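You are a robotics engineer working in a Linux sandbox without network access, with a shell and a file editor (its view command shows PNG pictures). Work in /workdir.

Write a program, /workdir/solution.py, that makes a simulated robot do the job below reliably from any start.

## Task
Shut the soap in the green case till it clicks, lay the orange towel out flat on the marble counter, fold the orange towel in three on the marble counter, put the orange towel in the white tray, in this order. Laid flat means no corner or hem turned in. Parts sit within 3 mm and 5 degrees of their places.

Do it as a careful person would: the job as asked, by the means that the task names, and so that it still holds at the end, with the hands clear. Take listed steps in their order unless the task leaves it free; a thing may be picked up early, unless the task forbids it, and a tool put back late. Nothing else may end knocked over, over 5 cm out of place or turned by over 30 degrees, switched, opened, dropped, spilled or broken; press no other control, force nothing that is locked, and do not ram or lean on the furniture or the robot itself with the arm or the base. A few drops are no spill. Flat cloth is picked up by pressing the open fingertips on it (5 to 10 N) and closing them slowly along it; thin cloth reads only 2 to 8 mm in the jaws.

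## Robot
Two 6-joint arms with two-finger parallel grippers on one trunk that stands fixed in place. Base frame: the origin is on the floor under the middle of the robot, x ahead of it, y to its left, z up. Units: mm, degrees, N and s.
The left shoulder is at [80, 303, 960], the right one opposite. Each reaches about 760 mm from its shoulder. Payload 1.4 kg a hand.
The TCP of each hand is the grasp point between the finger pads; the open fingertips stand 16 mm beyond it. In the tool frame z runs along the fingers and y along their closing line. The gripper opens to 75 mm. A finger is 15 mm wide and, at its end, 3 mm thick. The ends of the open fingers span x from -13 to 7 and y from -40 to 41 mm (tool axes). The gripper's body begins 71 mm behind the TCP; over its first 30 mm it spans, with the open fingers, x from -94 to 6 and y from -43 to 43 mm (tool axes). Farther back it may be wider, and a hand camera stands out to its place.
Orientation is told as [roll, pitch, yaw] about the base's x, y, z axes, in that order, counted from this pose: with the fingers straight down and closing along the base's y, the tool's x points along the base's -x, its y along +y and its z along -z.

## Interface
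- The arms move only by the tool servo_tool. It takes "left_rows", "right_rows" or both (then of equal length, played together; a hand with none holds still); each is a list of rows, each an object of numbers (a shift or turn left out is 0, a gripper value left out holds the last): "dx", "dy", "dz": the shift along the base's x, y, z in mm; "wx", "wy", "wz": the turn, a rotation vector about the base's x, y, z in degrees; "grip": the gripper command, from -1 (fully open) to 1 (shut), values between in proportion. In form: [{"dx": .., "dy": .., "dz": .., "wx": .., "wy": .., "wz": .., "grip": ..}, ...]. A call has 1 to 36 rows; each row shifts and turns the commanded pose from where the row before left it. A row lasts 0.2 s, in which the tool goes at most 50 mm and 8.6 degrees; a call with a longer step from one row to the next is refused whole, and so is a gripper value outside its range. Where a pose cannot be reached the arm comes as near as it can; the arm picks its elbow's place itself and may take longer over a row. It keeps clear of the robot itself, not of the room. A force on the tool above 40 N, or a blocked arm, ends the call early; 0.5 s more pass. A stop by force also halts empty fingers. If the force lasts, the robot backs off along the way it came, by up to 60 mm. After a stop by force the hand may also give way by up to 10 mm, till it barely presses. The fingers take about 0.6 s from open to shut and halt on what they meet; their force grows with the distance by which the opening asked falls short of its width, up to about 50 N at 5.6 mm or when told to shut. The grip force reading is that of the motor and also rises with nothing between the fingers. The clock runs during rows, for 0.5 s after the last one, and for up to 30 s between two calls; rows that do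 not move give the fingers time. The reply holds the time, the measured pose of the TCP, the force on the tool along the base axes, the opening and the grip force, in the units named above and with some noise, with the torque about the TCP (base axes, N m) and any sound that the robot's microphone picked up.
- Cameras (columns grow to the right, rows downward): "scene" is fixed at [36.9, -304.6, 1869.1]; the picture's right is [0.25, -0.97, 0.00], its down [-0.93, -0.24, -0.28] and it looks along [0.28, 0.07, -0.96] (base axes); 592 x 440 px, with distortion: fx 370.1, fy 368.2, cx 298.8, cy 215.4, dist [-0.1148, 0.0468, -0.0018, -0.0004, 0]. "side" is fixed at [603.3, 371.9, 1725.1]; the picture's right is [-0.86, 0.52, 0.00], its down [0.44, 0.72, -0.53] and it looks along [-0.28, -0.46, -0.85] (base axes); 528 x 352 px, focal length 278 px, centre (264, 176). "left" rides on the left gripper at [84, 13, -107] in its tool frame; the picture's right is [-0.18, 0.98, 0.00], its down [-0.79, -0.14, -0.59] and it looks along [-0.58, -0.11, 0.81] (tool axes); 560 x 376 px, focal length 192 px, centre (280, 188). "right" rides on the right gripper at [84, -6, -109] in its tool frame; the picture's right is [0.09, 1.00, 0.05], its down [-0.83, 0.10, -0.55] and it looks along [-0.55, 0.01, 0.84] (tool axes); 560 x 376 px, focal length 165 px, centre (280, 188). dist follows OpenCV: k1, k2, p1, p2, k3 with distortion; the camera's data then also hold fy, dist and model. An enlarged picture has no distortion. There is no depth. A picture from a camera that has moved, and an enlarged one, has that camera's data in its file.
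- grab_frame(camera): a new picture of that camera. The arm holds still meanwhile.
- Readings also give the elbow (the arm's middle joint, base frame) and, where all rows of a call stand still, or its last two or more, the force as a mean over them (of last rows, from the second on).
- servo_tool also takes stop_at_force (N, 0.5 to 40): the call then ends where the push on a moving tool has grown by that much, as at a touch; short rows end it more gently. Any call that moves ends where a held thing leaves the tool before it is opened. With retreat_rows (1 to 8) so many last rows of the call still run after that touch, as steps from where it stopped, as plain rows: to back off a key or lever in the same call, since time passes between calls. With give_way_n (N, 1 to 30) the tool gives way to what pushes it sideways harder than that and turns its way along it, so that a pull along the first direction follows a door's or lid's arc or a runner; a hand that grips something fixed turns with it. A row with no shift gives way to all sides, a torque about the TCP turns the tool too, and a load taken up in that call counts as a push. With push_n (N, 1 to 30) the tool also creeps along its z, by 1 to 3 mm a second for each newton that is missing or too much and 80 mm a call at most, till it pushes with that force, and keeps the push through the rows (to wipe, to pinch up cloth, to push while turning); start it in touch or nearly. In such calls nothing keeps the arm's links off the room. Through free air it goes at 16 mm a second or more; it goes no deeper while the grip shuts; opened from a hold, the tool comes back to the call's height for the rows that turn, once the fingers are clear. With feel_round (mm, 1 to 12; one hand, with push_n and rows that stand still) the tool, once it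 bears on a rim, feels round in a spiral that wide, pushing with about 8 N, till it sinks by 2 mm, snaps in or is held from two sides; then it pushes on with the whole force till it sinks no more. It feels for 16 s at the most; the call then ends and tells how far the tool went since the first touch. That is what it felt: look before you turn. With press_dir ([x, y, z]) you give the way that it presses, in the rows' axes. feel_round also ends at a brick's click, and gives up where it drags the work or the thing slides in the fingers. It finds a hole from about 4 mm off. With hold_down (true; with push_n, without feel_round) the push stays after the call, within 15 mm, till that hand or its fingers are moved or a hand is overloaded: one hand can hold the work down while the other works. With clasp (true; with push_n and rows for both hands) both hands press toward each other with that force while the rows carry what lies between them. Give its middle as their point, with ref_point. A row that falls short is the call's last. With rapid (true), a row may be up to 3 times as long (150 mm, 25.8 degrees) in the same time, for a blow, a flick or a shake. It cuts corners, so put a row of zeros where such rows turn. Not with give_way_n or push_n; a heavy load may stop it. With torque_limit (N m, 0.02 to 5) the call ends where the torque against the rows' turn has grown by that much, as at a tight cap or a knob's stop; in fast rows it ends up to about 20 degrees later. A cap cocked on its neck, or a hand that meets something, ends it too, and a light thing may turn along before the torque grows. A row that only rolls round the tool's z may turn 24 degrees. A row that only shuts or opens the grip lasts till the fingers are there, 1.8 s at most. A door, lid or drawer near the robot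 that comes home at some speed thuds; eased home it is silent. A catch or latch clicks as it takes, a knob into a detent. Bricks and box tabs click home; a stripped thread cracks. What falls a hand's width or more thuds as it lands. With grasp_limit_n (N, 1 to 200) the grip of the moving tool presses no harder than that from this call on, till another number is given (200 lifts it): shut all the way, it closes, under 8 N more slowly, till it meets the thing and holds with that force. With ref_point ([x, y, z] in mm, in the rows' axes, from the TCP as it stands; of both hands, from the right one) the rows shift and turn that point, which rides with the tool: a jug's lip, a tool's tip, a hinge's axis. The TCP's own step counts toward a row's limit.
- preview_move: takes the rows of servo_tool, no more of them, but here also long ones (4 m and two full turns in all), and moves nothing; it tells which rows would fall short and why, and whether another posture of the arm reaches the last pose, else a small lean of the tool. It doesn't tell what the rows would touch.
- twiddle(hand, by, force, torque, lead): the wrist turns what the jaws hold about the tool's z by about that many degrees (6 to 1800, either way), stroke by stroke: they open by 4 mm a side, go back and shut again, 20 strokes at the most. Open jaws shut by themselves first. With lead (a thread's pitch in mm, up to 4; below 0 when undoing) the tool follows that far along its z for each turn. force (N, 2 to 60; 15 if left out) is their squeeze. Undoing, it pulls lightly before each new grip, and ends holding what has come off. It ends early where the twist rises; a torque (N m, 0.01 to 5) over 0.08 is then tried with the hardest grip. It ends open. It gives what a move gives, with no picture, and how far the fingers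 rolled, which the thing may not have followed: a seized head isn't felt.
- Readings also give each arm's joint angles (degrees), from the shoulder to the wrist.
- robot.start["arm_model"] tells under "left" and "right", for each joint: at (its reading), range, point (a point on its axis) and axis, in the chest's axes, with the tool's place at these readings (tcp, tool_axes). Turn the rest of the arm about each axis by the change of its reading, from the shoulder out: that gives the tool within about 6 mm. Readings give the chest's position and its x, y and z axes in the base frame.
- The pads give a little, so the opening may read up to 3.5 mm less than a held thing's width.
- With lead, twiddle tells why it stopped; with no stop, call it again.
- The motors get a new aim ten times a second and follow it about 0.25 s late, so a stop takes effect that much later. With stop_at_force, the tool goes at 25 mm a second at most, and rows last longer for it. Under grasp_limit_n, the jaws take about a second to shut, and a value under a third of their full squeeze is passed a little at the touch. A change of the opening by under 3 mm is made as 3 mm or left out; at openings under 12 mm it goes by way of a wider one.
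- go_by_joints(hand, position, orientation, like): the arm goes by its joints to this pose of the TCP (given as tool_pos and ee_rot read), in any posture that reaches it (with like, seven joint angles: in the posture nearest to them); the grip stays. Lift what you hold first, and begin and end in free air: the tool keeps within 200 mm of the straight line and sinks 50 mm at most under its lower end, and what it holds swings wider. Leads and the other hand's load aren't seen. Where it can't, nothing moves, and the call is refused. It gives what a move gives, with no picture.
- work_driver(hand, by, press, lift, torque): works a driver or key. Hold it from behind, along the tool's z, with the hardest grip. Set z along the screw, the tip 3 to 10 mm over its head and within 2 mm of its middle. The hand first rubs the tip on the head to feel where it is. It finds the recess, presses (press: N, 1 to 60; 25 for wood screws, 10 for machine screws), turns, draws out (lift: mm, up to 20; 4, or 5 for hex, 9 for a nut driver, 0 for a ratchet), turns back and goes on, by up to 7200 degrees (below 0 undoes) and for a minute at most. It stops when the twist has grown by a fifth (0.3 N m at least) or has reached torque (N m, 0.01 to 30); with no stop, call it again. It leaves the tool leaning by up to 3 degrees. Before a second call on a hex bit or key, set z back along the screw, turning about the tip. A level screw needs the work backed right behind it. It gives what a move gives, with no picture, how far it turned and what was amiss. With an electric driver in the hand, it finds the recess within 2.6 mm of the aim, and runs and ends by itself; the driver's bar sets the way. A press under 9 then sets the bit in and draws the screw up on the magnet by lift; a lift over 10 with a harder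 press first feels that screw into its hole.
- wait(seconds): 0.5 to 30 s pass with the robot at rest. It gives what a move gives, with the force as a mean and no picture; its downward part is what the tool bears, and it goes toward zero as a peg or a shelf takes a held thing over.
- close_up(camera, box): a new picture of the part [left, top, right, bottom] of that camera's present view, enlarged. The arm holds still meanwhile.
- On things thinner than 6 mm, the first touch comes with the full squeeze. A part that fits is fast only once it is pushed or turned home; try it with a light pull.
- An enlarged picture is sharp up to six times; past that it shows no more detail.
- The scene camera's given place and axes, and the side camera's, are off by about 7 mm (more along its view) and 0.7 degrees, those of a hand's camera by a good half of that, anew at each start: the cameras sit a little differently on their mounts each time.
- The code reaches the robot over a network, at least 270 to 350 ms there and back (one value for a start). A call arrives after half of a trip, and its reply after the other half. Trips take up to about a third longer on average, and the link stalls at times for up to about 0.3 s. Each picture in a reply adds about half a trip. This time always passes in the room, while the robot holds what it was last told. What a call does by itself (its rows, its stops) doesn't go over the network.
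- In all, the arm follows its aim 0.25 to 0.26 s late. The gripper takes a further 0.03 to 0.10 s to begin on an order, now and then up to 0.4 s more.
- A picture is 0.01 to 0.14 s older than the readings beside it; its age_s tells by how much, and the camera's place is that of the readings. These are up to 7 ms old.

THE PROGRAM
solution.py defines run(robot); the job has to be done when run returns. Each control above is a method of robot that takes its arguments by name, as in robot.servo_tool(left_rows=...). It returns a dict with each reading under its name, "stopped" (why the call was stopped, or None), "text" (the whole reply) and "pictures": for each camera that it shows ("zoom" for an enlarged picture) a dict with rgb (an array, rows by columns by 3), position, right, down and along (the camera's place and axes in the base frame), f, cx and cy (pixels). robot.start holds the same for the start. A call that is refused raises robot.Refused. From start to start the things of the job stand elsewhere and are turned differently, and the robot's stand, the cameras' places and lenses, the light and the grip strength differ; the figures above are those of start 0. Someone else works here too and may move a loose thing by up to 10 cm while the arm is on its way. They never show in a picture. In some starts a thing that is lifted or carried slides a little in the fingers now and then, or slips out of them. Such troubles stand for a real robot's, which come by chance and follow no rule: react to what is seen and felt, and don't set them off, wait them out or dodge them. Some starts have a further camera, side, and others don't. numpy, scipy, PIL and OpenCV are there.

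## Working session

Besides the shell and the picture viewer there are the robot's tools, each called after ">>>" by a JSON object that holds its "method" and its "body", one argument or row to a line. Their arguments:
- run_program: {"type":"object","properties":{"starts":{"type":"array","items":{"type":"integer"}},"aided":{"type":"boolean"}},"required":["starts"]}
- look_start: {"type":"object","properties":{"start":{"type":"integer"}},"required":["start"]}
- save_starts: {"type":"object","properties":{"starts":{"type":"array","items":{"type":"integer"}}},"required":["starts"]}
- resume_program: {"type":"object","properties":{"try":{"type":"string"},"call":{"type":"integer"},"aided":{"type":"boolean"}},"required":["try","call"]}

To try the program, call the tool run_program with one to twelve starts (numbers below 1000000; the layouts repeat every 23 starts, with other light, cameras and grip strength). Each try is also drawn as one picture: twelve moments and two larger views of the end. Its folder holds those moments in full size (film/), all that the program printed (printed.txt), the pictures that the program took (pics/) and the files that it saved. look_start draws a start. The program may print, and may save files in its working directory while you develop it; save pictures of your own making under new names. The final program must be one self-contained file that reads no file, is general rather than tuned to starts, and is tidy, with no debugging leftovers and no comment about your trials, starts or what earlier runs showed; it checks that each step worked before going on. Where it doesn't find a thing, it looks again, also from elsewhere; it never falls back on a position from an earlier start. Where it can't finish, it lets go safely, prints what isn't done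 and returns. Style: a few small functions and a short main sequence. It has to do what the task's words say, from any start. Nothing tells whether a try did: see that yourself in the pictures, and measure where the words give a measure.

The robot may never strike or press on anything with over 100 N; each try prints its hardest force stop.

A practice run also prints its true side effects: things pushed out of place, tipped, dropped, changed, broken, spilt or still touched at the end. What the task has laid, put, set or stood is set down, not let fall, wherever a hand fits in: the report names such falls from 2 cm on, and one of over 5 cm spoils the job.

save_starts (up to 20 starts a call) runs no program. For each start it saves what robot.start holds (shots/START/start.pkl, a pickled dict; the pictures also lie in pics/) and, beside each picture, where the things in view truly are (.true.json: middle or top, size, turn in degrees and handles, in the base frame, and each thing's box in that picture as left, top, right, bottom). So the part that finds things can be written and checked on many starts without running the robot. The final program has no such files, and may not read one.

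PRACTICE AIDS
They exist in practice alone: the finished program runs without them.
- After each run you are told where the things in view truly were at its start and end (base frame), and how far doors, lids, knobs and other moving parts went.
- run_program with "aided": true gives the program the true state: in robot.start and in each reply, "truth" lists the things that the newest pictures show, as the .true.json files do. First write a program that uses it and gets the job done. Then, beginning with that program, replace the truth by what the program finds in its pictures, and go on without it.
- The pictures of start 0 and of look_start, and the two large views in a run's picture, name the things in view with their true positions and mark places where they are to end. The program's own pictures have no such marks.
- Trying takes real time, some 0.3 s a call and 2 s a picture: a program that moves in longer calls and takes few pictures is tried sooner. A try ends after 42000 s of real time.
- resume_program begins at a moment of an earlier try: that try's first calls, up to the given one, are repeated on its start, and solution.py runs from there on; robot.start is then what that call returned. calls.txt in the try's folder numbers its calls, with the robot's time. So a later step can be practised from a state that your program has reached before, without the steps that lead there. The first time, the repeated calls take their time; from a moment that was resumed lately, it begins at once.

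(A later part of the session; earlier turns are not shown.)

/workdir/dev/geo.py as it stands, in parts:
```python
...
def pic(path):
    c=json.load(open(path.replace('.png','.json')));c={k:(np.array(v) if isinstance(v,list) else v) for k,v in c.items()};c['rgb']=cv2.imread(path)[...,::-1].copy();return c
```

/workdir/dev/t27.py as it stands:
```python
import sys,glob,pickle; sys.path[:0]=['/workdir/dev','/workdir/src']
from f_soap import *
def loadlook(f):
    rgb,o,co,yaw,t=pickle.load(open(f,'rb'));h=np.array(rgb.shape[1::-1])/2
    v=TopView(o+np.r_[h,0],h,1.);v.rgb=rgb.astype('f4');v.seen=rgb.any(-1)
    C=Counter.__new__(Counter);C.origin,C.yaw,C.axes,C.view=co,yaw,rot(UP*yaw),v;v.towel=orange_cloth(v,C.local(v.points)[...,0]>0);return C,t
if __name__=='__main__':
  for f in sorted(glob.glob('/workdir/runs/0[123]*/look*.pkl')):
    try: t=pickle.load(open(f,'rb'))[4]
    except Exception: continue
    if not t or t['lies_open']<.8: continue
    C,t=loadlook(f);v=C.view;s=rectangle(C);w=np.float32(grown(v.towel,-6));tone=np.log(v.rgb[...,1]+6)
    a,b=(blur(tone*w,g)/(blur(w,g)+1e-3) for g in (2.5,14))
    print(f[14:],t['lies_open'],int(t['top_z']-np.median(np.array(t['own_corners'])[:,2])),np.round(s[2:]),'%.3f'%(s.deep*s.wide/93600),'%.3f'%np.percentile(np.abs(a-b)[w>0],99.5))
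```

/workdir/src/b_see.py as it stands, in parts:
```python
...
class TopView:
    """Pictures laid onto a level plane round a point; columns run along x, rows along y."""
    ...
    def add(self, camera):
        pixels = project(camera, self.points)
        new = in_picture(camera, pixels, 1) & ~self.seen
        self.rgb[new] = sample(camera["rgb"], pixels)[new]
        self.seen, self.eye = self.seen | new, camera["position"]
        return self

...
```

```bash
cd /workdir && cat dev/pick.py dev/hooks.py dev/harness.py; ls runs/074_start131 runs/074_start131/pics | head -50; sed -n 1,200p runs/074_start131/calls.txt | cut -c1-110 | tail -130
```

```text
import sys,cv2,numpy as np,glob
# pick.py height cols files...
h=int(sys.argv[1]);c=int(sys.argv[2]);ims=[cv2.imread(f) for a in sys.argv[3:] for f in sorted(glob.glob(a))];ims=[cv2.resize(i,(i.shape[1]*h//i.shape[0],h),interpolation=cv2.INTER_AREA) for i in ims]
rows=[np.hstack(ims[i:i+c]) for i in range(0,len(ims),c)];w=max(r.shape[1] for r in rows)
cv2.imwrite('/workdir/v/a.png',np.vstack([np.pad(r,((0,0),(0,w-r.shape[1]),(0,0))) for r in rows]))
import numpy as np,pickle,sys,traceback
import dbg
S={'n':0}
def DBG(what,*a):
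    if what=='variant': return dbg.startno()%2
    if what=='press':
        h,tip=a;p,R=h.pose();print('  pinch',h.side,'at',S['C'].local(tip)[:2].round(),'yaw',round((h.yaw()+180)%360-180),'lean',round(np.degrees(np.arccos(-h.goal[1][2,2]*.99999))),'err',p-tip,h.reply[h.side+'_contact_force'][2],end=' ')
        if S.get('oc') is not None: d=np.linalg.norm((S['oc']-tip)[:,:2],axis=1);print('c%d %.0f'%(d.argmin(),d.min()),end=' ')
    if what=='where':
        t=dbg.things(S['robot'].grab_frame(camera='scene')).get('orange towel');C=S['C']
        print('   tip',C.local(a[0].pose()[0]).astype(int),*(C.local(np.array(t['own_corners'])).astype(int) if t else []))
    if what=='say': print(*a)
    if what=='stopped' and len(a)>1: open('short.txt','a').write(a[0]['text']+repr(a[1])+'\n')
    if what=='stopped': print('stopped:',(a[0]['stopped'] or '')[:75],[l for l in a[0]['text'].split('\n') if 'out of reach' in l])
    if what=='shut': print('w',a[0].width())
    if what=='snap': print();dbg.snap(S['robot'],*a)
    if what=='look':
        C,cs=a[:2];S['C']=C;v=C.view;t=dbg.things(S['robot'].grab_frame(camera='scene')).get('orange towel');S['n']+=1
        dbg.draw(v,'look %s'%(t and t['lies_open']),cs,*a[2:]);S['oc']=t and np.array(t['own_corners'])
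        print('LOOK d%d'%dbg._n[0],v.towel.sum(),*([t['lies_open'],t['top_z'],C.local(S['oc']).astype(int).tolist()] if t else []))
        S.setdefault('open',[]).append(t and t['lies_open']);S['t']=t
        pickle.dump((v.rgb.astype('u1'),v.origin,C.origin,C.yaw,t),open('look%02d.pkl'%S['n'],'wb'))
def wrap(fn):
    def run(robot):
        S['robot']=robot;out=sys.stdout;sys.stdout=open('log.txt','w',buffering=1);msg=''
        if robot.start['time_s']>1:
            st=dict(robot.wait(seconds=.5));st['pictures']={c:robot.grab_frame(camera=c)['pictures'][c] for c in ('scene','left','right','side')};robot.start=st
        try: fn(robot)
        except Exception as e: traceback.print_exc(file=sys.stdout);msg=repr(e)
        sys.stdout=out;print(S.get('open'),S.get('say',''),msg)
    return run
_DBG=DBG
def DBG(what,*a):
    if what=='fit':
        import cv2
        cam,guess,cover,ch,px,edges,seen,scale,share=a;im=cam['rgb'].copy();n={22:'soap',18:'case',20:'lid'}[guess.shape.size[2]]
        for p,s,e in zip(px,seen,edges): cv2.circle(im,tuple((p*16).astype(int)),8,(255,255,0) if s and np.linalg.norm(p-e)<1.2*scale else (255,0,0),-1,cv2.LINE_AA,4)
        S['fit']=im;S['edges']=edges[seen&(np.linalg.norm(px-edges,axis=1)<2*scale)];S['scale']=scale;S['ch']=ch;S['share']=share
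        if 'robot' in S:
            print(' ',n,'%.0f %.0f %d%% t%d %d'%(*ch[:3],np.hypot(*ch[3:5]),100*share),end=';');dbg._n[0]+=1;cv2.imwrite('d%02d.png'%dbg._n[0],im[...,::-1])
            pickle.dump((cam,guess.shape.size,guess.foot,guess.axes,cover and (cover.shape.size,cover.foot,cover.axes)),open('ref%02d.pkl'%dbg._n[0],'wb'))
        return
    if what=='parts':
        C,v,parts,board=a;S['C']=C;T=dbg.things(S['robot'].grab_frame(camera='scene'));S['n']+=1
        import cv2;from f_soap import surface
        pickle.dump((v.rgb.astype('u1'),v.origin,C.origin,C.yaw,T),open('parts%02d.pkl'%S['n'],'wb'))
        import copy;v=copy.copy(v);v.rgb=v.rgb.copy()
        for p in filter(None,[board,*parts.values()]): cv2.polylines(v.rgb,[cv2.convexHull(v.pixel(p.foot+surface(p.shape)@p.axes.T).round().astype('i4'))],True,{22:(255,0,0),18:(0,0,255),20:(255,0,255),6:(0,0,0)}[p.shape.size[2]],1)
        dbg.draw(v,'parts');return
    if what=='inspect':
        import cv2;from a_arm import rotvec
        h,p,q,sh=a;print('  i',{22:'soap',18:'case',20:'lid'}.get(p.shape.size[2]),(q.foot-p.foot)[:2].round(),round(sh,2),end=' ');dbg._n[0]+=1;cv2.imwrite('d%02d.png'%dbg._n[0],S['fit'][...,::-1])
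        pickle.dump((S['cam'],h.pose(),p.shape.size,p.foot,p.axes),open('fit%02d.pkl'%dbg._n[0],'wb'));return
    if what=='joints':
        from a_arm import arm_joints,rotvec
        h=a[0];q=arm_joints(*h.reading());p,R=h.forward(q);W=np.r_[h.reply[h.side+'_contact_force'],h.reply[h.side+'_torque']]
        tau=np.array([np.r_[(h.forward(q+d)[0]-p)*.0573,rotvec(h.forward(q+d)[1]@R.T)]@W for d in np.eye(6)]);print('  dq',q-arm_joints(*h.sent),'tau',tau);return
    if what=='path': return S.get('path',a[0])
    if what=='rounds': return S.get('rounds',3)
    if what=='look':
        from d_towel import cloth_corners,rectangle,ripple
        C=S['C']=a[0];v=C.view
        if S.get('v') is v: return
        S['v']=v;r=S['robot'].grab_frame(camera='scene');t=dbg.things(r).get('orange towel');S['n']+=1
        dbg.draw(v,'%s'%(t and t['lies_open']),cloth_corners(v));S['oc']=t and np.array(t['own_corners']);s=rectangle(C)
        print('\nLOOK d%d'%dbg._n[0],'%ds %.2f %dx%d g%d r%.2f'%(max(h.reply['time_s'] for h in C.hands),len(v.cloth)/93600,*s[2:],ripple(v)),*([t['lies_open'],C.local(S['oc']).astype(int).tolist()] if t else []))
        S.setdefault('open',[]).append(round(len(v.cloth)/93600,2))
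        pickle.dump((v.rgb.astype('u1'),v.origin,C.origin,C.yaw,t),open('look%02d.pkl'%S['n'],'wb'));return
    if what=='true' and a[1]=='slid' and S.get('v'): return print('slid',a[0].pose()[0]-a[0].goal[0])
    if what=='tries': return S.get('tries',24)
    if what=='sight': print(*a,file=open('sight.txt','a'));return len(a)==1 and print('ns',end=' ')
    if what=='near':
        import cv2;from f_soap import placed,raised,CASE
        h,p=a;tip,ax=h.pose();c=raised(p,-13);cam=h.picture((placed(c)-tip)@ax,30);dbg._n[0]+=1;cv2.imwrite('d%02d.png'%dbg._n[0],cam['rgb'][...,::-1])
        pickle.dump((cam,h.pose(),c.shape.size,c.foot,c.axes),open('near%02d.pkl'%dbg._n[0],'wb'));return
    if what=='offset': return a[0]._replace(foot=a[0].foot+a[0].axes@S.get('offset',[0,0,0])) if a[1].size[2]==20 else a[0]
    if what=='true':
        from a_arm import rot,UP,wrapped
        h=a[0];r=S['robot'].grab_frame(camera=h.side);T=dbg.things(r);c=T.get('green soap case') or S.get('case');S['case']=c
        print('  ',a[1],dbg.extra(h.reply) or '',end=' ');sg=1 if not c or rot(UP*(c['yaw']+90))[:,0]@h.goal[1][:,0]<0 else np.array([-1,-1,1])
        for n in('soap case lid','small soap cake'):
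            t=T.get(n)
            if t and c and np.linalg.norm(np.subtract(t['centre'],c['centre'])[:2])<40: print(n[-4:],np.subtract(t['centre'],c['centre'])@rot(UP*(c['yaw']+90))*sg,wrapped(t['yaw']-c['yaw'],180),t['tilt'],end=' ');break
        print(*(['case',c and (c['centre'],c['yaw'],c['tilt'])] if a[1] in('slid','pushed','squeezed') else []),*([T['soap case lid']['centre'],T['soap case lid']['yaw']] if a[1]=='slid' and 'soap case lid' in T else []));return
    return _DBG(what,*a)
import sys; sys.path[:0]=['/workdir/dev','/workdir/src']
from g_main import *
from hooks import wrap,S
import pickle,dbg
def setup(robot):
    H=Hand(robot,'left'),Hand(robot,'right')
    if robot.start['time_s']>5:
        d,hs=pickle.load(open('/workdir/dev/cal%d.pkl'%dbg.startno(),'rb'));C=Counter.__new__(Counter);C.__dict__.update(d,robot=robot,hands=H)
        for h,x in zip(H,hs): h.error,h.doubt,h.mount=x;h.resync()
        C.look();S['C']=C;H[0].post=H[1].post=C.find_post()
        return C,H
    C=S['C']=Counter(robot,H)
    for h in H: calibrate(C,h)
    pickle.dump(({k:v for k,v in C.__dict__.items() if k not in('robot','hands','view')},[(h.error,h.doubt,h.mount) for h in H]),open('cal.pkl','wb'))
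    print('room',C.end.round(),C.middle.round(),C.far.round(),'robot',C.local(np.zeros(3)))
    return C,H
@wrap
def run(robot):
    C,H=setup(robot)
    try: shut_soap(C,H);S['say']='click %ds'%max(h.reply['time_s'] for h in H)
    except Failed as e: S['say']=str(e)
    stow_towel(C,H);S['say']+=' done %ds'%max(h.reply['time_s'] for h in H)
runs/074_start131:
calls.txt
film
film.png
pics
printed.txt
solution.py

runs/074_start131/pics:
000_left.json
000_left.png
000_right.json
000_right.png
000_scene.json
000_scene.png
000_side.json
000_side.png
002_scene.json
002_scene.png
003_scene.json
003_scene.png
004_zoom.json
004_zoom.png
005_zoom.json
005_zoom.png
006_zoom.json
006_zoom.png
007_zoom.json
007_zoom.png
008_scene.json
008_scene.png
009_zoom.json
009_zoom.png
010_zoom.json
010_zoom.png
011_zoom.json
011_zoom.png
012_zoom.json
012_zoom.png
013_zoom.json
013_zoom.png
016_zoom.json
016_zoom.png
017_left.json
017_left.png
025_zoom.json
025_zoom.png
026_right.json
026_right.png
032_zoom.json
55 100.2 s close_up
56 100.8 s close_up
57 103.6 s servo_tool
58 105.7 s servo_tool
59 109.9 s servo_tool
60 110.3 s close_up
61 110.8 s close_up
62 124.2 s close_up
63 129.6 s servo_tool
64 129.9 s grab_frame
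65 130.7 s close_up
66 133.0 s servo_tool
67 137.6 s servo_tool
68 138.0 s close_up
69 138.5 s close_up
70 152.5 s close_up
71 159.7 s servo_tool
72 160.0 s grab_frame
73 160.7 s close_up
74 162.2 s servo_tool
75 163.4 s servo_tool
76 164.7 s servo_tool
77 165.9 s servo_tool
78 167.1 s servo_tool
79 168.5 s servo_tool
80 169.9 s servo_tool
81 171.9 s servo_tool
82 173.9 s servo_tool
83 181.0 s servo_tool
84 181.3 s close_up
85 181.9 s close_up
86 196.2 s close_up
87 203.8 s servo_tool
88 204.1 s grab_frame
89 204.8 s close_up
90 206.5 s servo_tool
91 207.8 s servo_tool
92 209.0 s servo_tool
93 210.3 s servo_tool
94 211.5 s servo_tool
95 212.8 s servo_tool
96 214.0 s servo_tool
97 215.3 s servo_tool
98 216.5 s servo_tool
99 218.2 s servo_tool
100 219.6 s servo_tool
101 220.0 s close_up
102 226.5 s servo_tool
103 227.7 s servo_tool
104 229.0 s servo_tool
105 229.3 s close_up
106 230.6 s servo_tool
107 231.8 s servo_tool
108 232.2 s close_up
109 233.7 s servo_tool
110 234.9 s servo_tool
111 236.1 s servo_tool
112 237.4 s servo_tool
113 238.6 s servo_tool
114 239.0 s close_up
115 240.5 s servo_tool
116 241.7 s servo_tool
117 242.9 s servo_tool
118 244.2 s servo_tool
119 245.4 s servo_tool
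120 246.7 s servo_tool
121 247.9 s servo_tool
122 249.2 s servo_tool
123 250.4 s servo_tool
124 251.7 s servo_tool
125 252.9 s servo_tool
126 255.2 s servo_tool
127 257.2 s servo_tool
128 261.5 s servo_tool
129 263.3 s servo_tool
130 264.6 s servo_tool
131 265.8 s servo_tool
132 267.1 s servo_tool
133 268.4 s servo_tool
134 269.6 s servo_tool
135 270.9 s servo_tool
136 272.1 s servo_tool
137 274.4 s servo_tool
138 275.6 s servo_tool
139 276.8 s servo_tool
140 278.1 s servo_tool
141 279.3 s servo_tool
142 280.6 s servo_tool
143 282.7 s servo_tool
144 287.6 s servo_tool
145 287.9 s close_up
146 288.5 s close_up
147 303.6 s close_up
148 304.2 s close_up
149 319.3 s close_up
150 319.9 s close_up
151 334.8 s close_up
152 335.4 s close_up
153 350.6 s close_up
154 351.2 s close_up
155 365.9 s close_up
156 366.5 s close_up
157 381.0 s close_up
158 381.6 s close_up
159 396.5 s close_up
160 397.1 s close_up
161 411.8 s close_up
162 412.4 s close_up
163 428.6 s close_up
164 429.2 s close_up
165 445.3 s close_up
166 445.9 s close_up
167 461.7 s close_up
168 462.2 s close_up
169 477.6 s close_up
170 478.1 s close_up
171 493.9 s close_up
172 494.4 s close_up
173 509.5 s close_up
174 510.1 s close_up
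175 525.2 s close_up
176 525.7 s close_up
177 541.4 s close_up
178 541.9 s close_up
179 557.2 s close_up
180 557.7 s close_up
181 572.9 s close_up
182 573.5 s close_up
183 588.9 s close_up
184 589.5 s close_up
```

```bash
cd /workdir && ls runs/074_start131/pics/*.png | sed 's/.*\///' | tr '\n' ' '; P=runs/074_start131/pics; python dev/pick.py 260 5 $P/03[2-9]_zoom.png $P/0[4-9][0-9]_zoom.png $P/1[0-7][0-9]_zoom.png; python -c "
import cv2;print(cv2.imread('v/a.png').shape)"
```

```text
000_left.png 000_right.png 000_scene.png 000_side.png 002_scene.png 003_scene.png 004_zoom.png 005_zoom.png 006_zoom.png 007_zoom.png 008_scene.png 009_zoom.png 010_zoom.png 011_zoom.png 012_zoom.png 013_zoom.png 016_zoom.png 017_left.png 025_zoom.png 026_right.png 032_zoom.png 033_zoom.png 037_left.png 038_zoom.png 053_zoom.png 056_zoom.png 057_zoom.png 059_zoom.png 060_zoom.png 064_zoom.png 065_zoom.png 067_zoom.png 068_zoom.png 074_zoom.png 075_zoom.png 076_zoom.png 079_left.png 080_zoom.png 084_zoom.png 085_zoom.png 086_zoom.png 089_left.png 090_zoom.png 104_zoom.png 105_zoom.png 106_zoom.png 109_left.png 110_zoom.png 124_zoom.png 128_zoom.png 132_zoom.png 138_zoom.png 173_zoom.png 174_zoom.png 175_zoom.png 177_zoom.png 178_zoom.png 179_zoom.png 181_zoom.png 182_zoom.png 183_zoom.png 185_zoom.png 186_zoom.png 187_zoom.png 188_zoom.png 190_zoom.png 191_zoom.png 192_zoom.png 193_zoom.png 195_zoom.png 196_zoom.png 197_zoom.png 198_zoom.png 200_zoom.png 201_zoom.png 202_zoom.png 203_zoom.png 205_zoom.png 206_zoom.png 207_zoom.png 208_zoom.png 210_zoom.png 211_zoom.png 212_zoom.png 213_zoom.png 215_zoom.png 216_zoom.png 217_zoom.png 218_zoom.png 220_zoom.png 221_zoom.png 222_zoom.png (1820, 1935, 3)
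```

View /workdir/v/a.png

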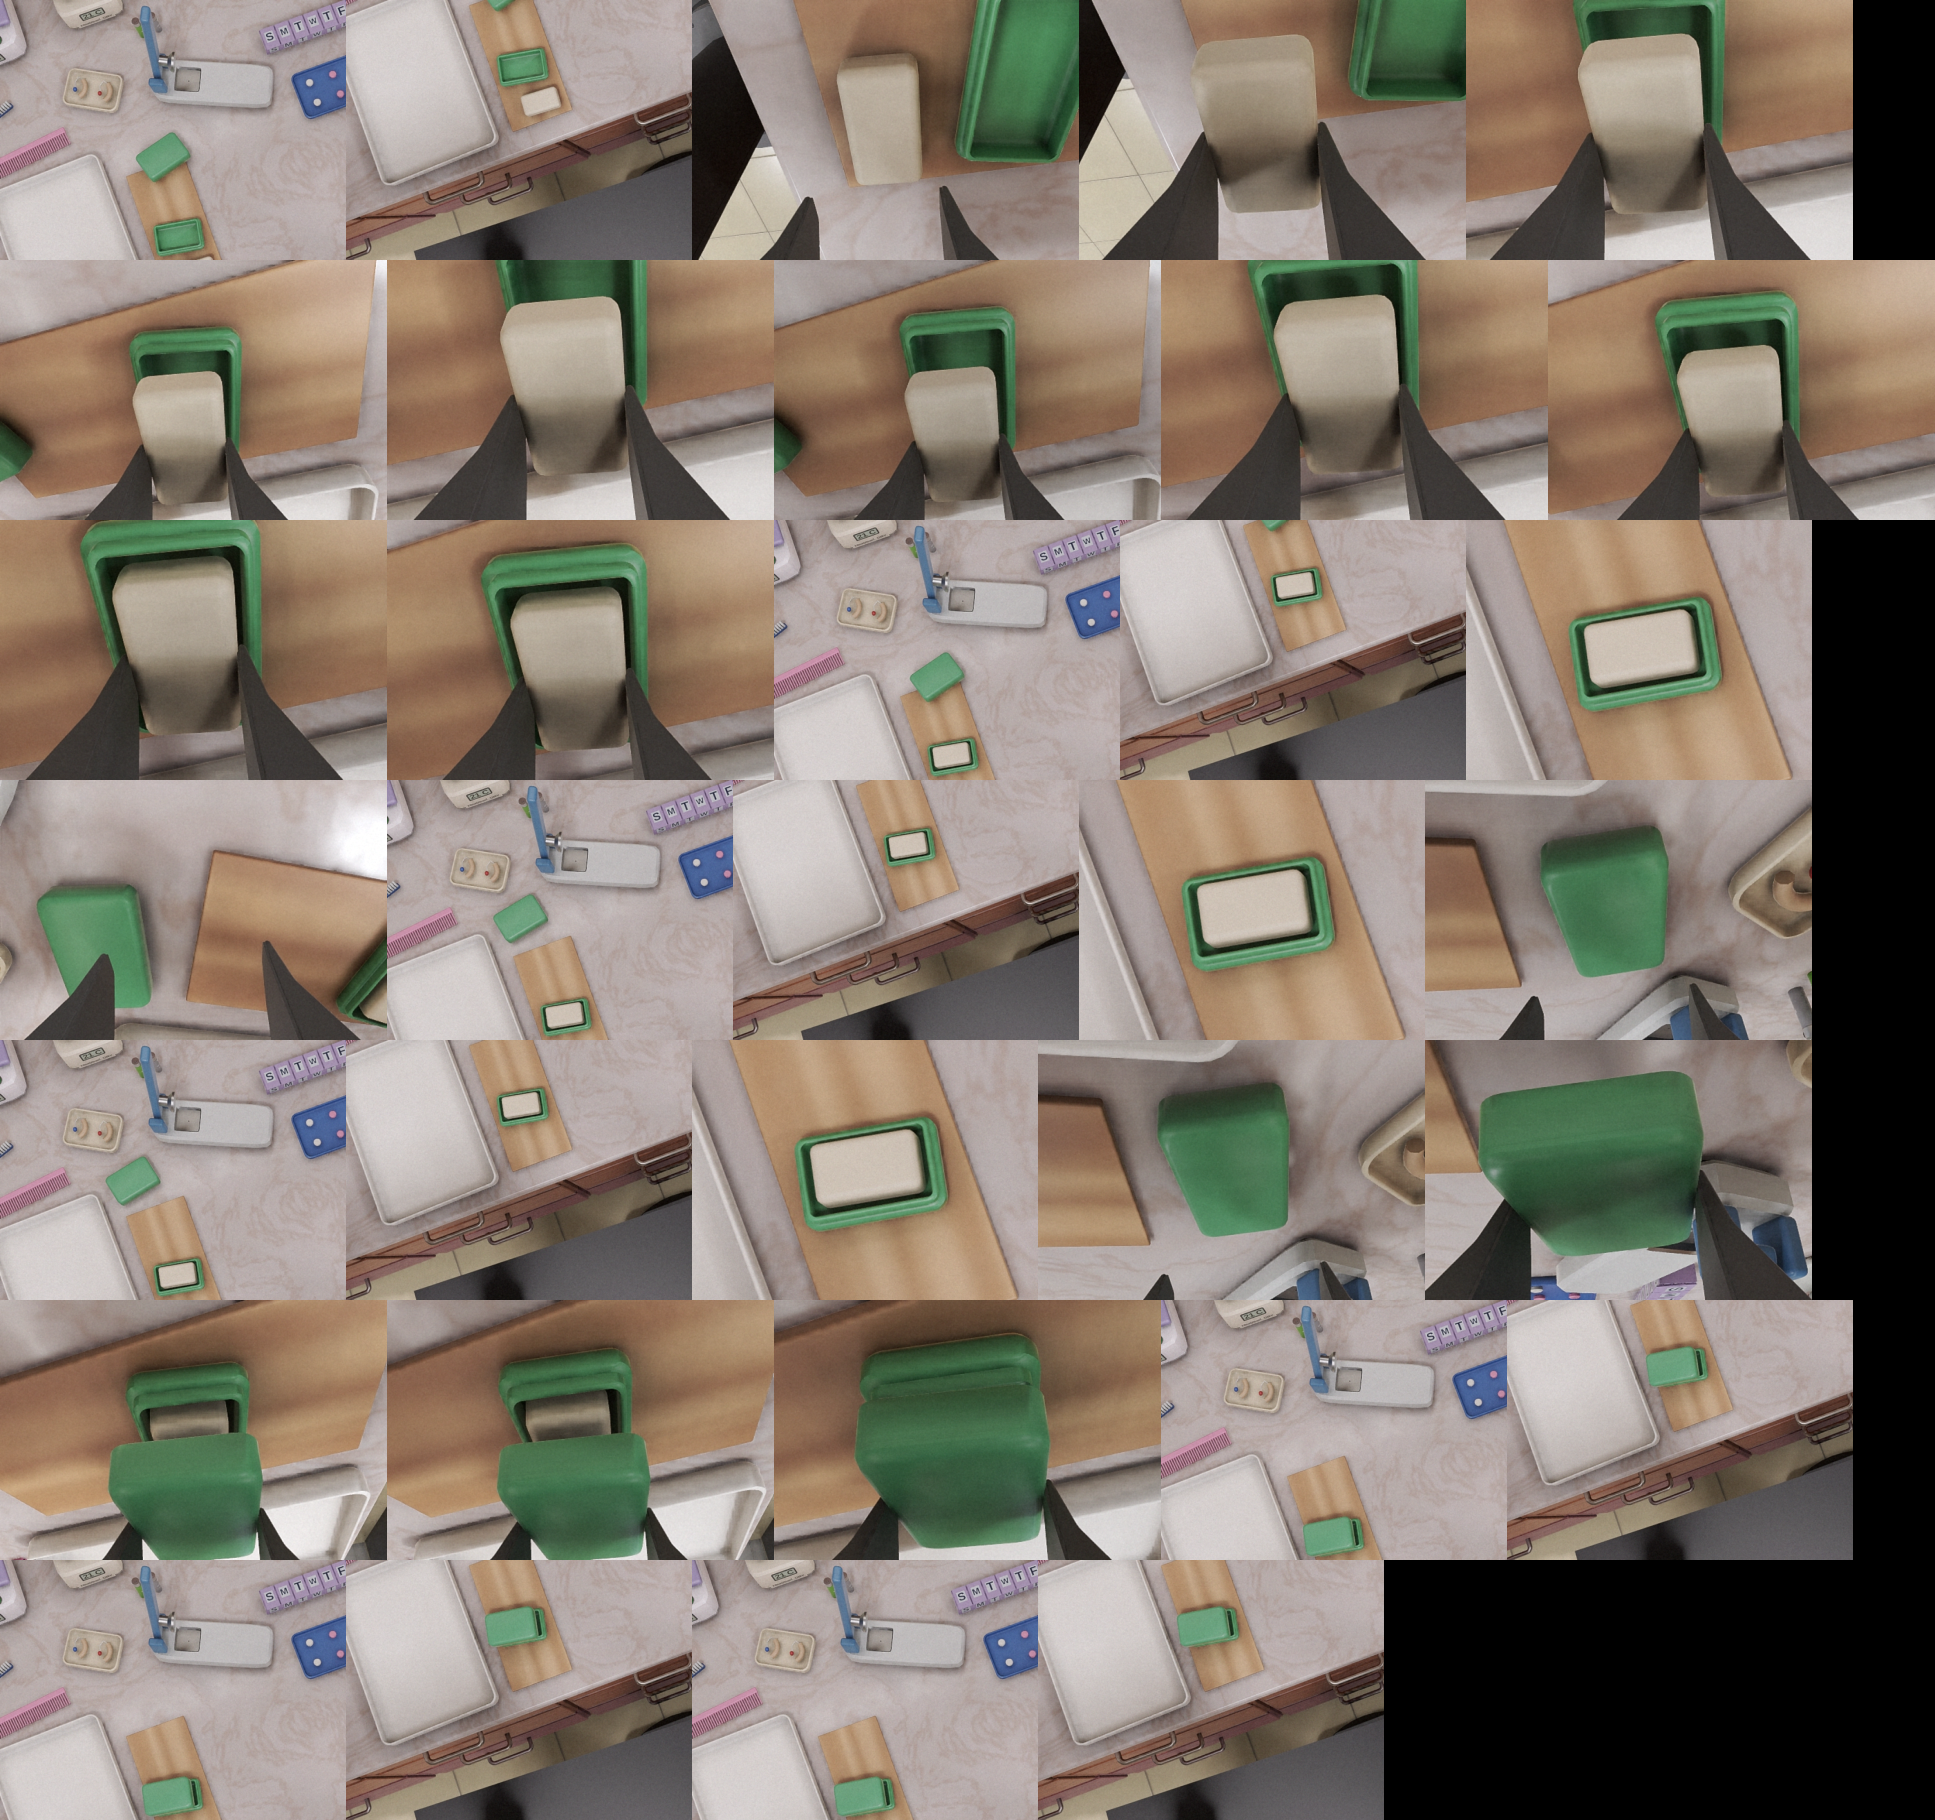

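```bash
cd /workdir && cat dev/t41.py dev/geo.py | head -70; cat runs/074_start127/pics/002_scene.json; ls runs/074_start127/pics/*.png | sed 's/.*\///;s/.png//;s/_zoom/z/;s/_scene/S/;s/_left/L/;s/_right/R/' | tr '\n' ' ' | cut -c1-1500
```

```text
import sys,glob,pickle; sys.path[:0]=['/workdir/dev','/workdir/src']
from t27 import *
import dbg
class R: pass
def load(run,n):
    d,hs=pickle.load(open(f'/workdir/runs/{run}/cal.pkl' if glob.glob(f'/workdir/runs/{run}/cal.pkl') else '/workdir/dev/cal%s.pkl'%run.split('start')[1],'rb'))
    C,t=loadlook(f'/workdir/runs/{run}/look{n:02d}.pkl');C.__dict__.update(d);v=C.view;v.cloth=v.points[v.towel]
    r=R();r.start=pickle.load(open('/workdir/shots/5/start.pkl','rb'));H=Hand(r,'left'),Hand(r,'right')
    for h,x in zip(H,hs): h.error,h.doubt,h.mount=x;h.resync()
    return C,H,t
if __name__=='__main__':
  for n in (4,8,13):
    C,H,t=load('052_start27',n);cs=cloth_corners(C.view)
    print(n,[(round(c.flaw,1),C.local(c.place)[:2].round()) for c in cs]);p=hem_pair(C,H,cs)
    print(p and [(round(q.flaw,1),C.local(q.tip).round(),round(q.yaw),q.lean,round(q.turn)) for q in p])
    if not p:
      c=min(cs,key=lambda c:C.local(c.place)@[1,-1,0]);tip=c.place+33*toward(c.inward);h=H[0];print(C.local(tip),C.local(h.root),C.yaw)
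      for yaw in heading(tip-h.root)+np.arange(-110,111,10):
        l=least_lean(h,tip,yaw);print(round(yaw),l,l<99 and crowding(C,tip,yaw,l),end='; ')
import pickle,cv2,numpy as np,json
def load(s): return pickle.load(open(f'/workdir/shots/{s}/start.pkl','rb'))
def truth(s):
    T={}
    for c in ('scene','left','right','side'):
        try: L=json.load(open(f'/workdir/shots/{s}/pics/000_{c}.true.json'))['things']
        except FileNotFoundError: continue
        for t in L: T[t['name']+('T' if 'top' in t else '')]=t
    return T
def project(c,P):
    d=np.asarray(P,float)-c['position']
    z=d@c['along'];x=d@c['right']/z;y=d@c['down']/z
    if 'dist' in c:
        k1,k2,p1,p2,k3=c['dist'];r=x*x+y*y;g=1+k1*r+k2*r*r+k3*r**3
        x,y=x*g+2*p1*x*y+p2*(r+2*x*x),y*g+p1*(r+2*y*y)+2*p2*x*y
    return np.stack([c['f']*x+c['cx'],c.get('fy',c['f'])*y+c['cy']],-1)
def top(c,z,x0,x1,y0,y1,mm):
    X,Y=np.meshgrid(np.arange(x1,x0,-mm),np.arange(y1,y0,-mm),indexing='ij')
    uv=project(c,np.stack([X,Y,X*0+z],-1)).astype('f4')
    return cv2.remap(c['rgb'],uv[...,0]-.5,uv[...,1]-.5,cv2.INTER_CUBIC)
def pic(path):
    c=json.load(open(path.replace('.png','.json')));c={k:(np.array(v) if isinstance(v,list) else v) for k,v in c.items()};c['rgb']=cv2.imread(path)[...,::-1].copy();return c
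{"position": [530.3, 197.5, 1962.9], "right": [-0.7183, 0.6958, 0.0], "down": [0.6822, 0.7042, -0.1968], "along": [-0.1369, -0.1414, -0.9804], "f": 338.7, "cx": 289.2, "cy": 216.4, "fy": 338.7, "dist": [-0.126, 0.0283, -0.0008, -0.0012, 0], "model": "radial", "age_s": 0.081}000L 000R 000S 000_side 002S 003S 004z 005z 006z 007z 008S 009z 010z 011z 012z 013z 014z 015z 018z 019L 027z 028R 033z 035z 036z 037z 040L 041z 054z 057z 058z 061z 062z 072z 073z 079z 080z 082z 083z 093z 094z 097z 098z 1001R 1020S 1021z 1022z 1023z 1024z 1026R 1039S 1040z 1041z 1042z 1043z 1045L 1051R 1072S 1073z 1074z 1075z 1076z 1078R 108z 1091S 1092z 1093z 1094z 1095z 1097L 109z 1104R 1125S 1126z 1127z 1128z 1129z 1131L 1138R 1155S 1156z 1157z 1158z 1159z 115z 1161L 1167R 116z 117z 1186S 1187z 1188z 1189z 118z 1190z 1192R 119z 1205S 1206z 1207z 1208z 1209z 1211L 1217R 122L 1234S 1235z 1236z 1237z 1238z 1240L 1246R 124z 1264S 1265z 1266z 1267z 1268z 1270L 1276R 1294S 1295z 1296z 1297z 1298z 1300R 1313S 1314z 1315z 1316z 1317z 1319L 1324R 1344S 1345z 1346z 1347z 1348z 1350R 1363S 1364z 1365z 1366z 1367z 1369L 1374R 1394S 1395z 1396z 1397z 1398z 1400R 1413S 1414z 1415z 1416z 1417z 1419L 1426R 143z 1444S 1445z 1446z 1447z 1448z 1450L 1457R 149z 150z 151z 152z 153z 156L 157z 177z 178z 179z 180z 181z 184L 185z 195z 199z 201z 206z 227S 228z 229z 230z 231z 232S 233S 234z 235z 236z 237z 239R 252S 253z 254z 255z 256z 258L 265R 289S 290z 291z 292z 293z 295L 301R 320S 321z 322z 323z 324z 326L 331R 349S 350z 351z 352z 353z 355L 363S 364z 365z 366z 367z 369L 380S 381z 382z 383z 384z 386R 394S 395z 396z 397z 398z 400R 408S 409z 410z 411z 412z 413z 416L 426S 427z 428z 429z 430z 431z 432S 433z 434z 435z 436z 438L 453S 454z 455z 456z 457z 459R 471S 472z 473z 474z 475z 477L 484R 507S 508z 50
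```

```bash
cd /workdir && cat > dev/tops.py <<'E'
"""tops.py RUNDIR width cols [first last]: top views of each look of an unaided run -> v/a.png"""
import sys,glob,re; sys.path[:0]=['/workdir/dev','/workdir/src']
from b_see import *
from geo import pic
def looks(run):
    fs=sorted(glob.glob(f'/workdir/runs/{run}/pics/*.png'),key=lambda f:int(f.split('/')[-1].split('_')[0]))
    out=[]
    for f in fs:
        k=f.split('_')[-1][:-4];n=int(f.split('/')[-1].split('_')[0])
        if n==0: continue
        if k=='scene': out.append([n,f,[],''])
        elif k=='zoom' and not out[-1][3]: out[-1][2].append(f)
        elif k in('left','right'): out[-1][3]+=k[0].upper()
    return [o for o in out if o[2]]
if __name__=='__main__':
    L=looks(sys.argv[1]);w=int(sys.argv[2]);c=int(sys.argv[3]);a,b=(int(x) for x in sys.argv[4:6]) if len(sys.argv)>4 else (2,999)
    ims=[]
    for i,(n,f,zs,hs) in list(enumerate(L))[a:b]:
        v=TopView([500,-100,765],(230,380),1.5)
        for z in zs[:4]: v.add(pic(z))
        v.add(pic(f));im=v.rgb.astype('u1').transpose(1,0,2)[::-1,::-1,::-1];im=cv2.resize(im,(w,w*im.shape[0]//im.shape[1]),interpolation=cv2.INTER_AREA)
        cv2.putText(im,f'{i} {hs}',(3,14),0,.5,(255,0,0),2);ims.append(im)
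    ims+=[ims[0]*0]*(-len(ims)%c)
    cv2.imwrite('/workdir/v/a.png',np.vstack([np.hstack(ims[i:i+c]) for i in range(0,len(ims),c)]));print(len(L))
E
python dev/tops.py 074_start127 330 6
```

```text
53
```

View /workdir/v/a.png

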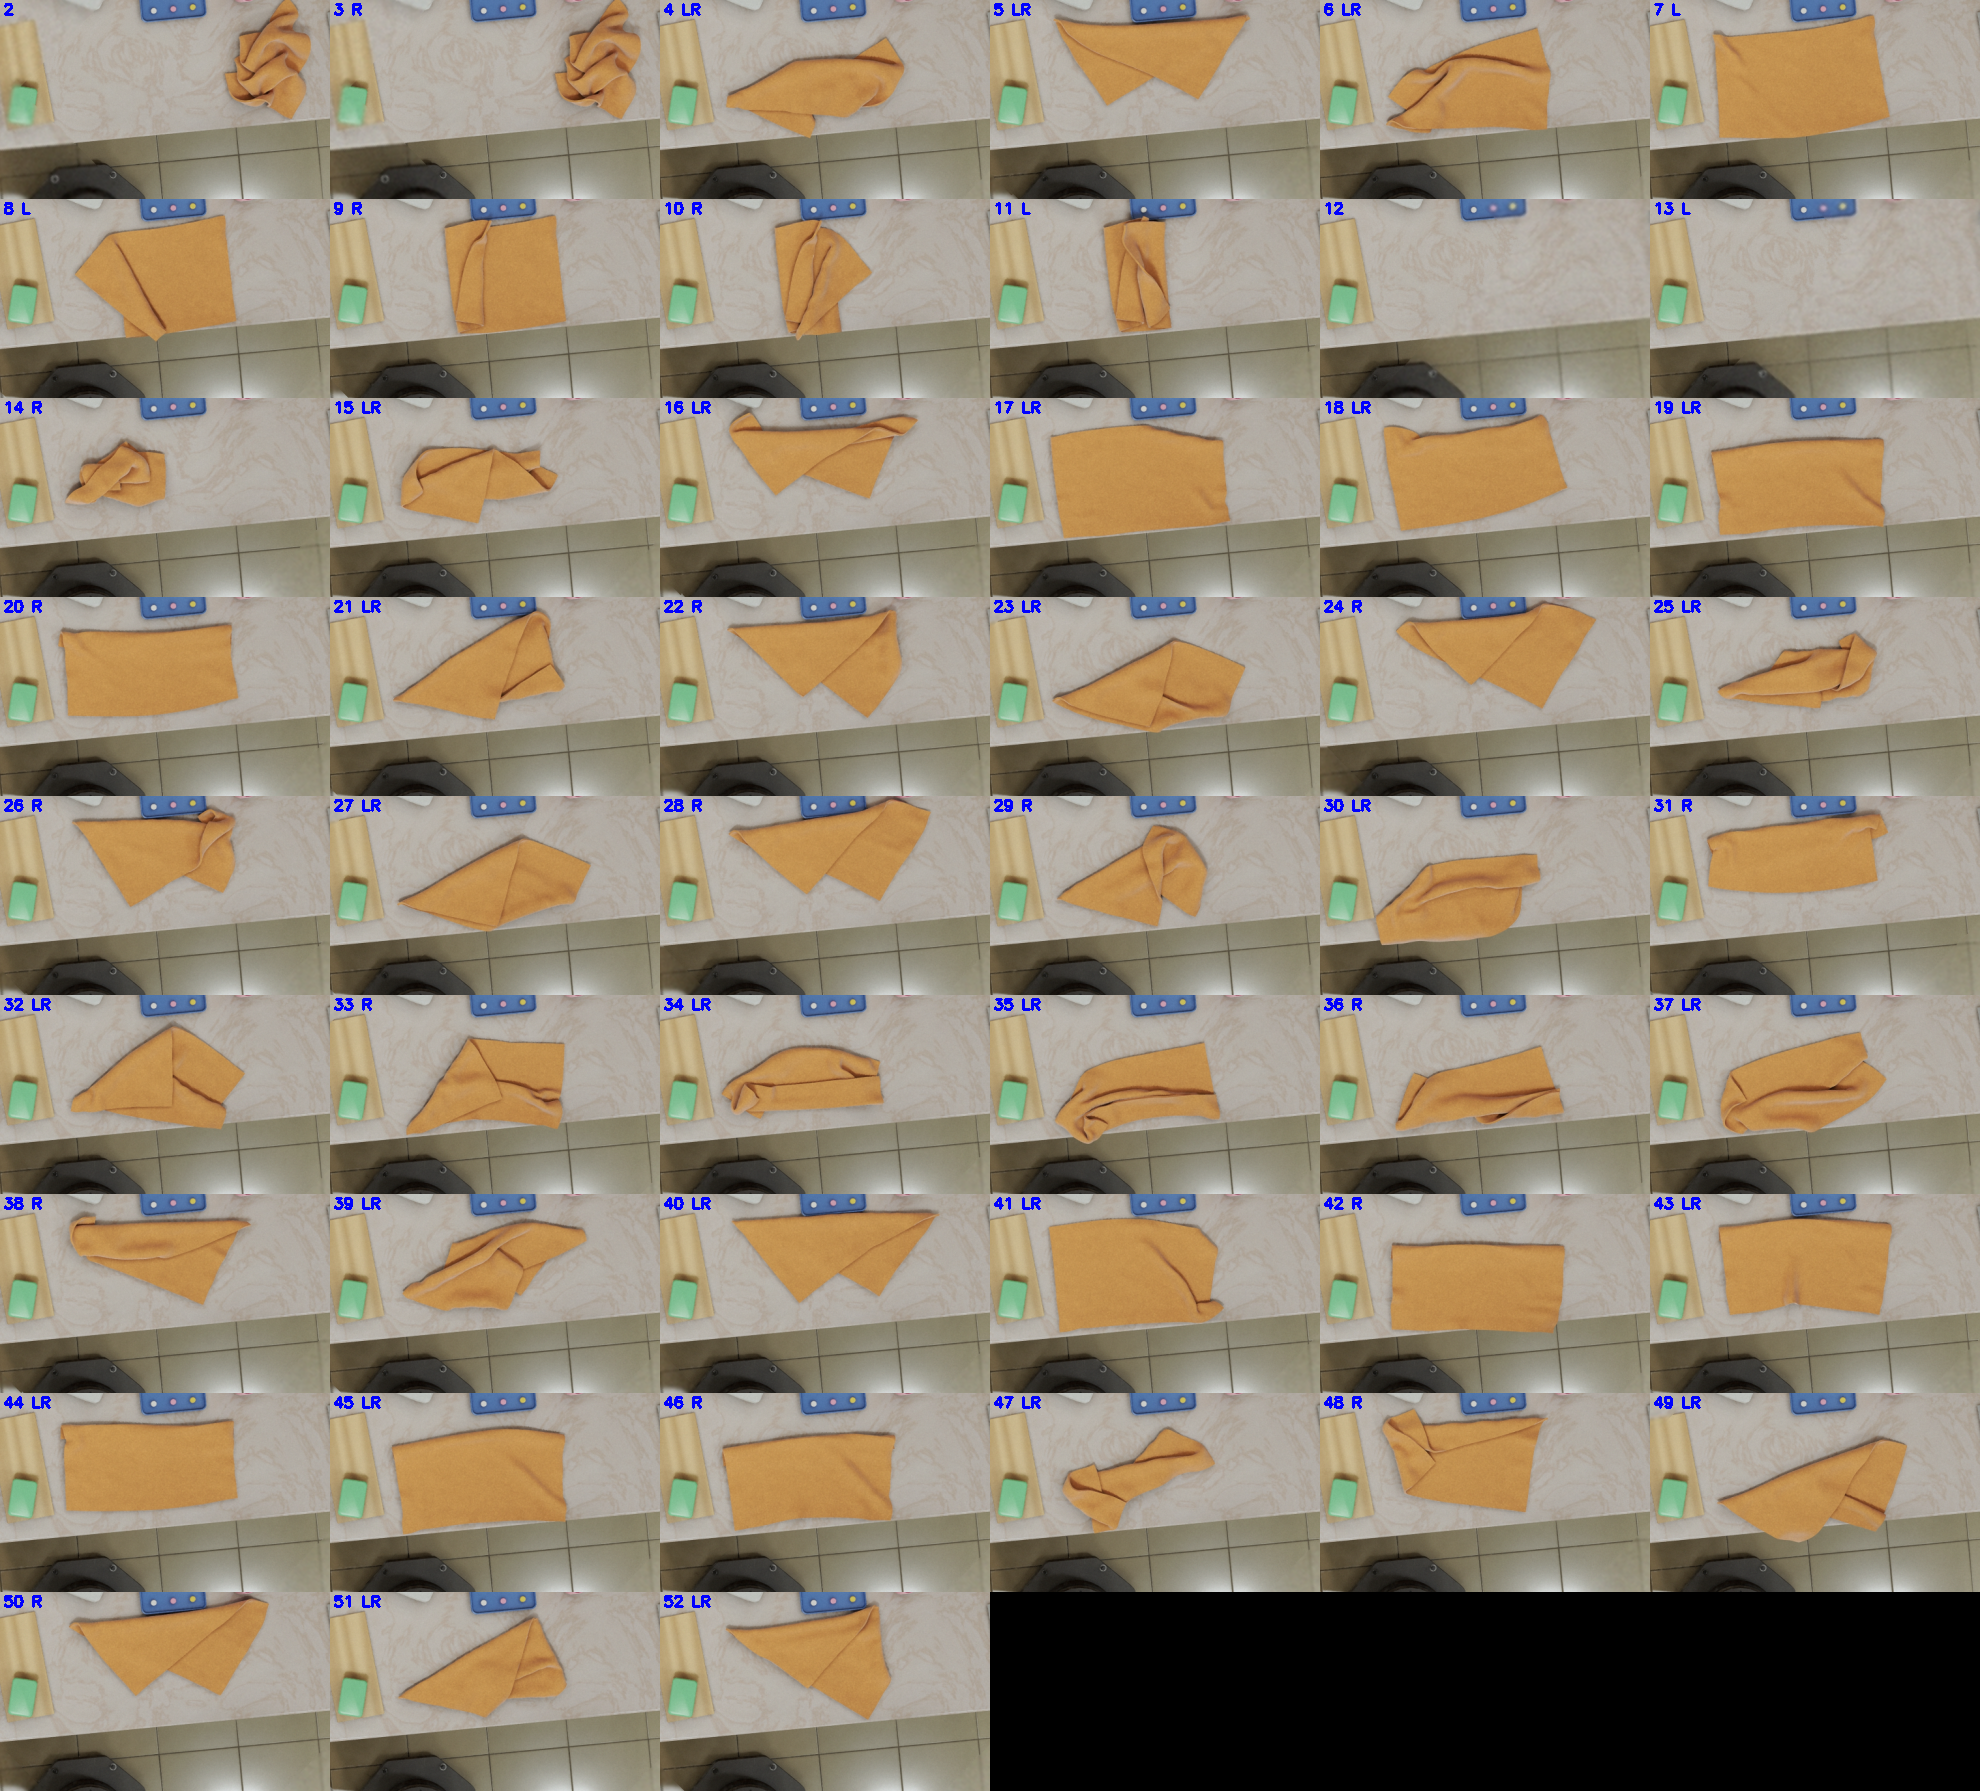

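```bash
cd /workdir && cat > dev/t80.py <<'E'
from tops import *
L=looks('074_start127');ims=[]
for i in (7,8,9,10,11,12):
    n,f,zs,hs=L[i]
    v=TopView([500,-100,765] if i<12 else [520,480,765],(170,230),.8)
    for z in zs[:4]: v.add(pic(z))
    v.add(pic(f));ims.append(v.rgb.astype('u1').transpose(1,0,2)[::-1,::-1,::-1])
cv2.imwrite('/workdir/v/a.png',np.vstack([np.hstack(ims[:3]),np.hstack(ims[3:])]))
E
cd dev && python t80.py; cat t64.py; cat st.py; ls ../runs | tr '\n' ' ' | sed 's/_start/:/g'
```

```text
import re,glob,sys,collections,numpy as np
def steps(pat):
  for f in sorted(glob.glob('/workdir/runs/%s/log.txt'%pat)):
    B=open(f).read().split('LOOK ')[1:];out=[]
    for b in B:
        m=re.match(r'd(\d+) (\d+)s ([\d.]+) (\d+)x(\d+) g(-?\d+) r([\d.]+)',b);P=re.findall(r'pinch (\w+) at.*?c(\d) (\d+)(?: w ([\d.]+))?',b)
        cs=[int(p[1]) for p in P];pair=[x for x in re.findall(r'pair \[ *(\d+)\. +(\d+)',b) if int(x[1])<20]
        k='S' if 'smooth' in b else 'T' if 'tray' in b else ('H' if pair else 'E') if len(P)==2 else 'D' if P else '.'
        if len(P)==2: k+={0:'=',2:'x'}.get((cs[0]-cs[1])%4,'l' if set(cs) in({0,1},{2,3}) else 's')
        out.append([k,float(m[3]),int(m[1]),P,int(m[6])])
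    fold=False
    for o in out:
        if o[0]=='D' and o[1]>.96: fold=True
        if o[0]=='T': fold=False
        if fold and o[0]=='D': o[0]='F'
        elif o[0][0] in 'HE': fold=False
    yield f.split('/')[-2],out
if __name__=='__main__':
  for r,o in steps(sys.argv[1]): print(r[9:],' '.join('%d%s'%(100*x[1],x[0]) for x in o if x[0] not in 'FT.'))
import cv2,re,sys,glob,numpy as np
# st.py RUNGLOB[:k] ... : the last k looks, cropped
ims=[]
for a in sys.argv[1:]:
  g,k=(a+':99').split(':')[:2]
  for d in sorted(glob.glob('/workdir/runs/'+g)):
    for x in re.findall(r'LOOK d(\d+)',open(d+'/log.txt').read())[-int(k):]:
        i=cv2.imread(f'{d}/d{int(x):02d}.png')[50:390,170:430];i=cv2.resize(i,None,fx=.75,fy=.75,interpolation=cv2.INTER_AREA);cv2.putText(i,d[14:].replace('start',''),(3,14),0,.5,(255,0,0),1);ims.append(i)
n=min(len(ims),10);ims+=[ims[0]*0]*(-len(ims)%n);cv2.imwrite('/workdir/v/a.png',np.vstack([np.hstack(ims[i:i+n]) for i in range(0,len(ims),n)]))
003:1 004:1 005:2 005:5 005:8 006:22 006:6 007:1 008:1 009:1 010:1 011:1 012:1 012:12 012:2 012:8 013:11 013:20 013:5 013:9 014:1 014:2 014:5 014:8 015:1 015:11 015:5 015:9 016:1 016:2 016:5 016:8 017:1 017:12 017:13 017:14 017:2 017:5 017:6 017:9 018:12 018:13 018:14 018:2 019:1 019:12 019:13 019:14 019:2 019:5 020:5 021:5 022:5 023:1 023:12 023:13 023:14 023:2 023:5 024:12 024:2 025:12 025:13 025:2 026:12 026:13 026:2 026:5 027:12 027:2 027:5 028:12 028:13 028:5 029:13 029:2 029:5 030:13 031:2 032:2 033:2 034:2 035:2 036:5 037:5 038:11 038:20 038:5 039:15 039:22 039:26 041:22 041:26 041:27 042:11 042:22 042:26 042:5 043:11 043:19 043:26 043:6 044:13 045:11 045:15 045:26 045:6 046:15 046:2 046:40 046:6 047:15 047:26 047:27 047:40 048:15 048:27 048:40 048:45 049:15 050:15 051:27 051:5 052:27 052:5 053:13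 053:27 053:3 053:7 054:10 054:14 054:15 054:18 054:3 054:45 055:45 056:45 057:45 058:45 059:115 059:116 059:117 059:120 059:121 059:123 059:124 059:126 060:1 061:1 061:2 062:120 063:120 064:120 065:121 066:121 067:121 068:121 069:121 070:121 071:121 072:121 073:120 074:127 074:131 
```

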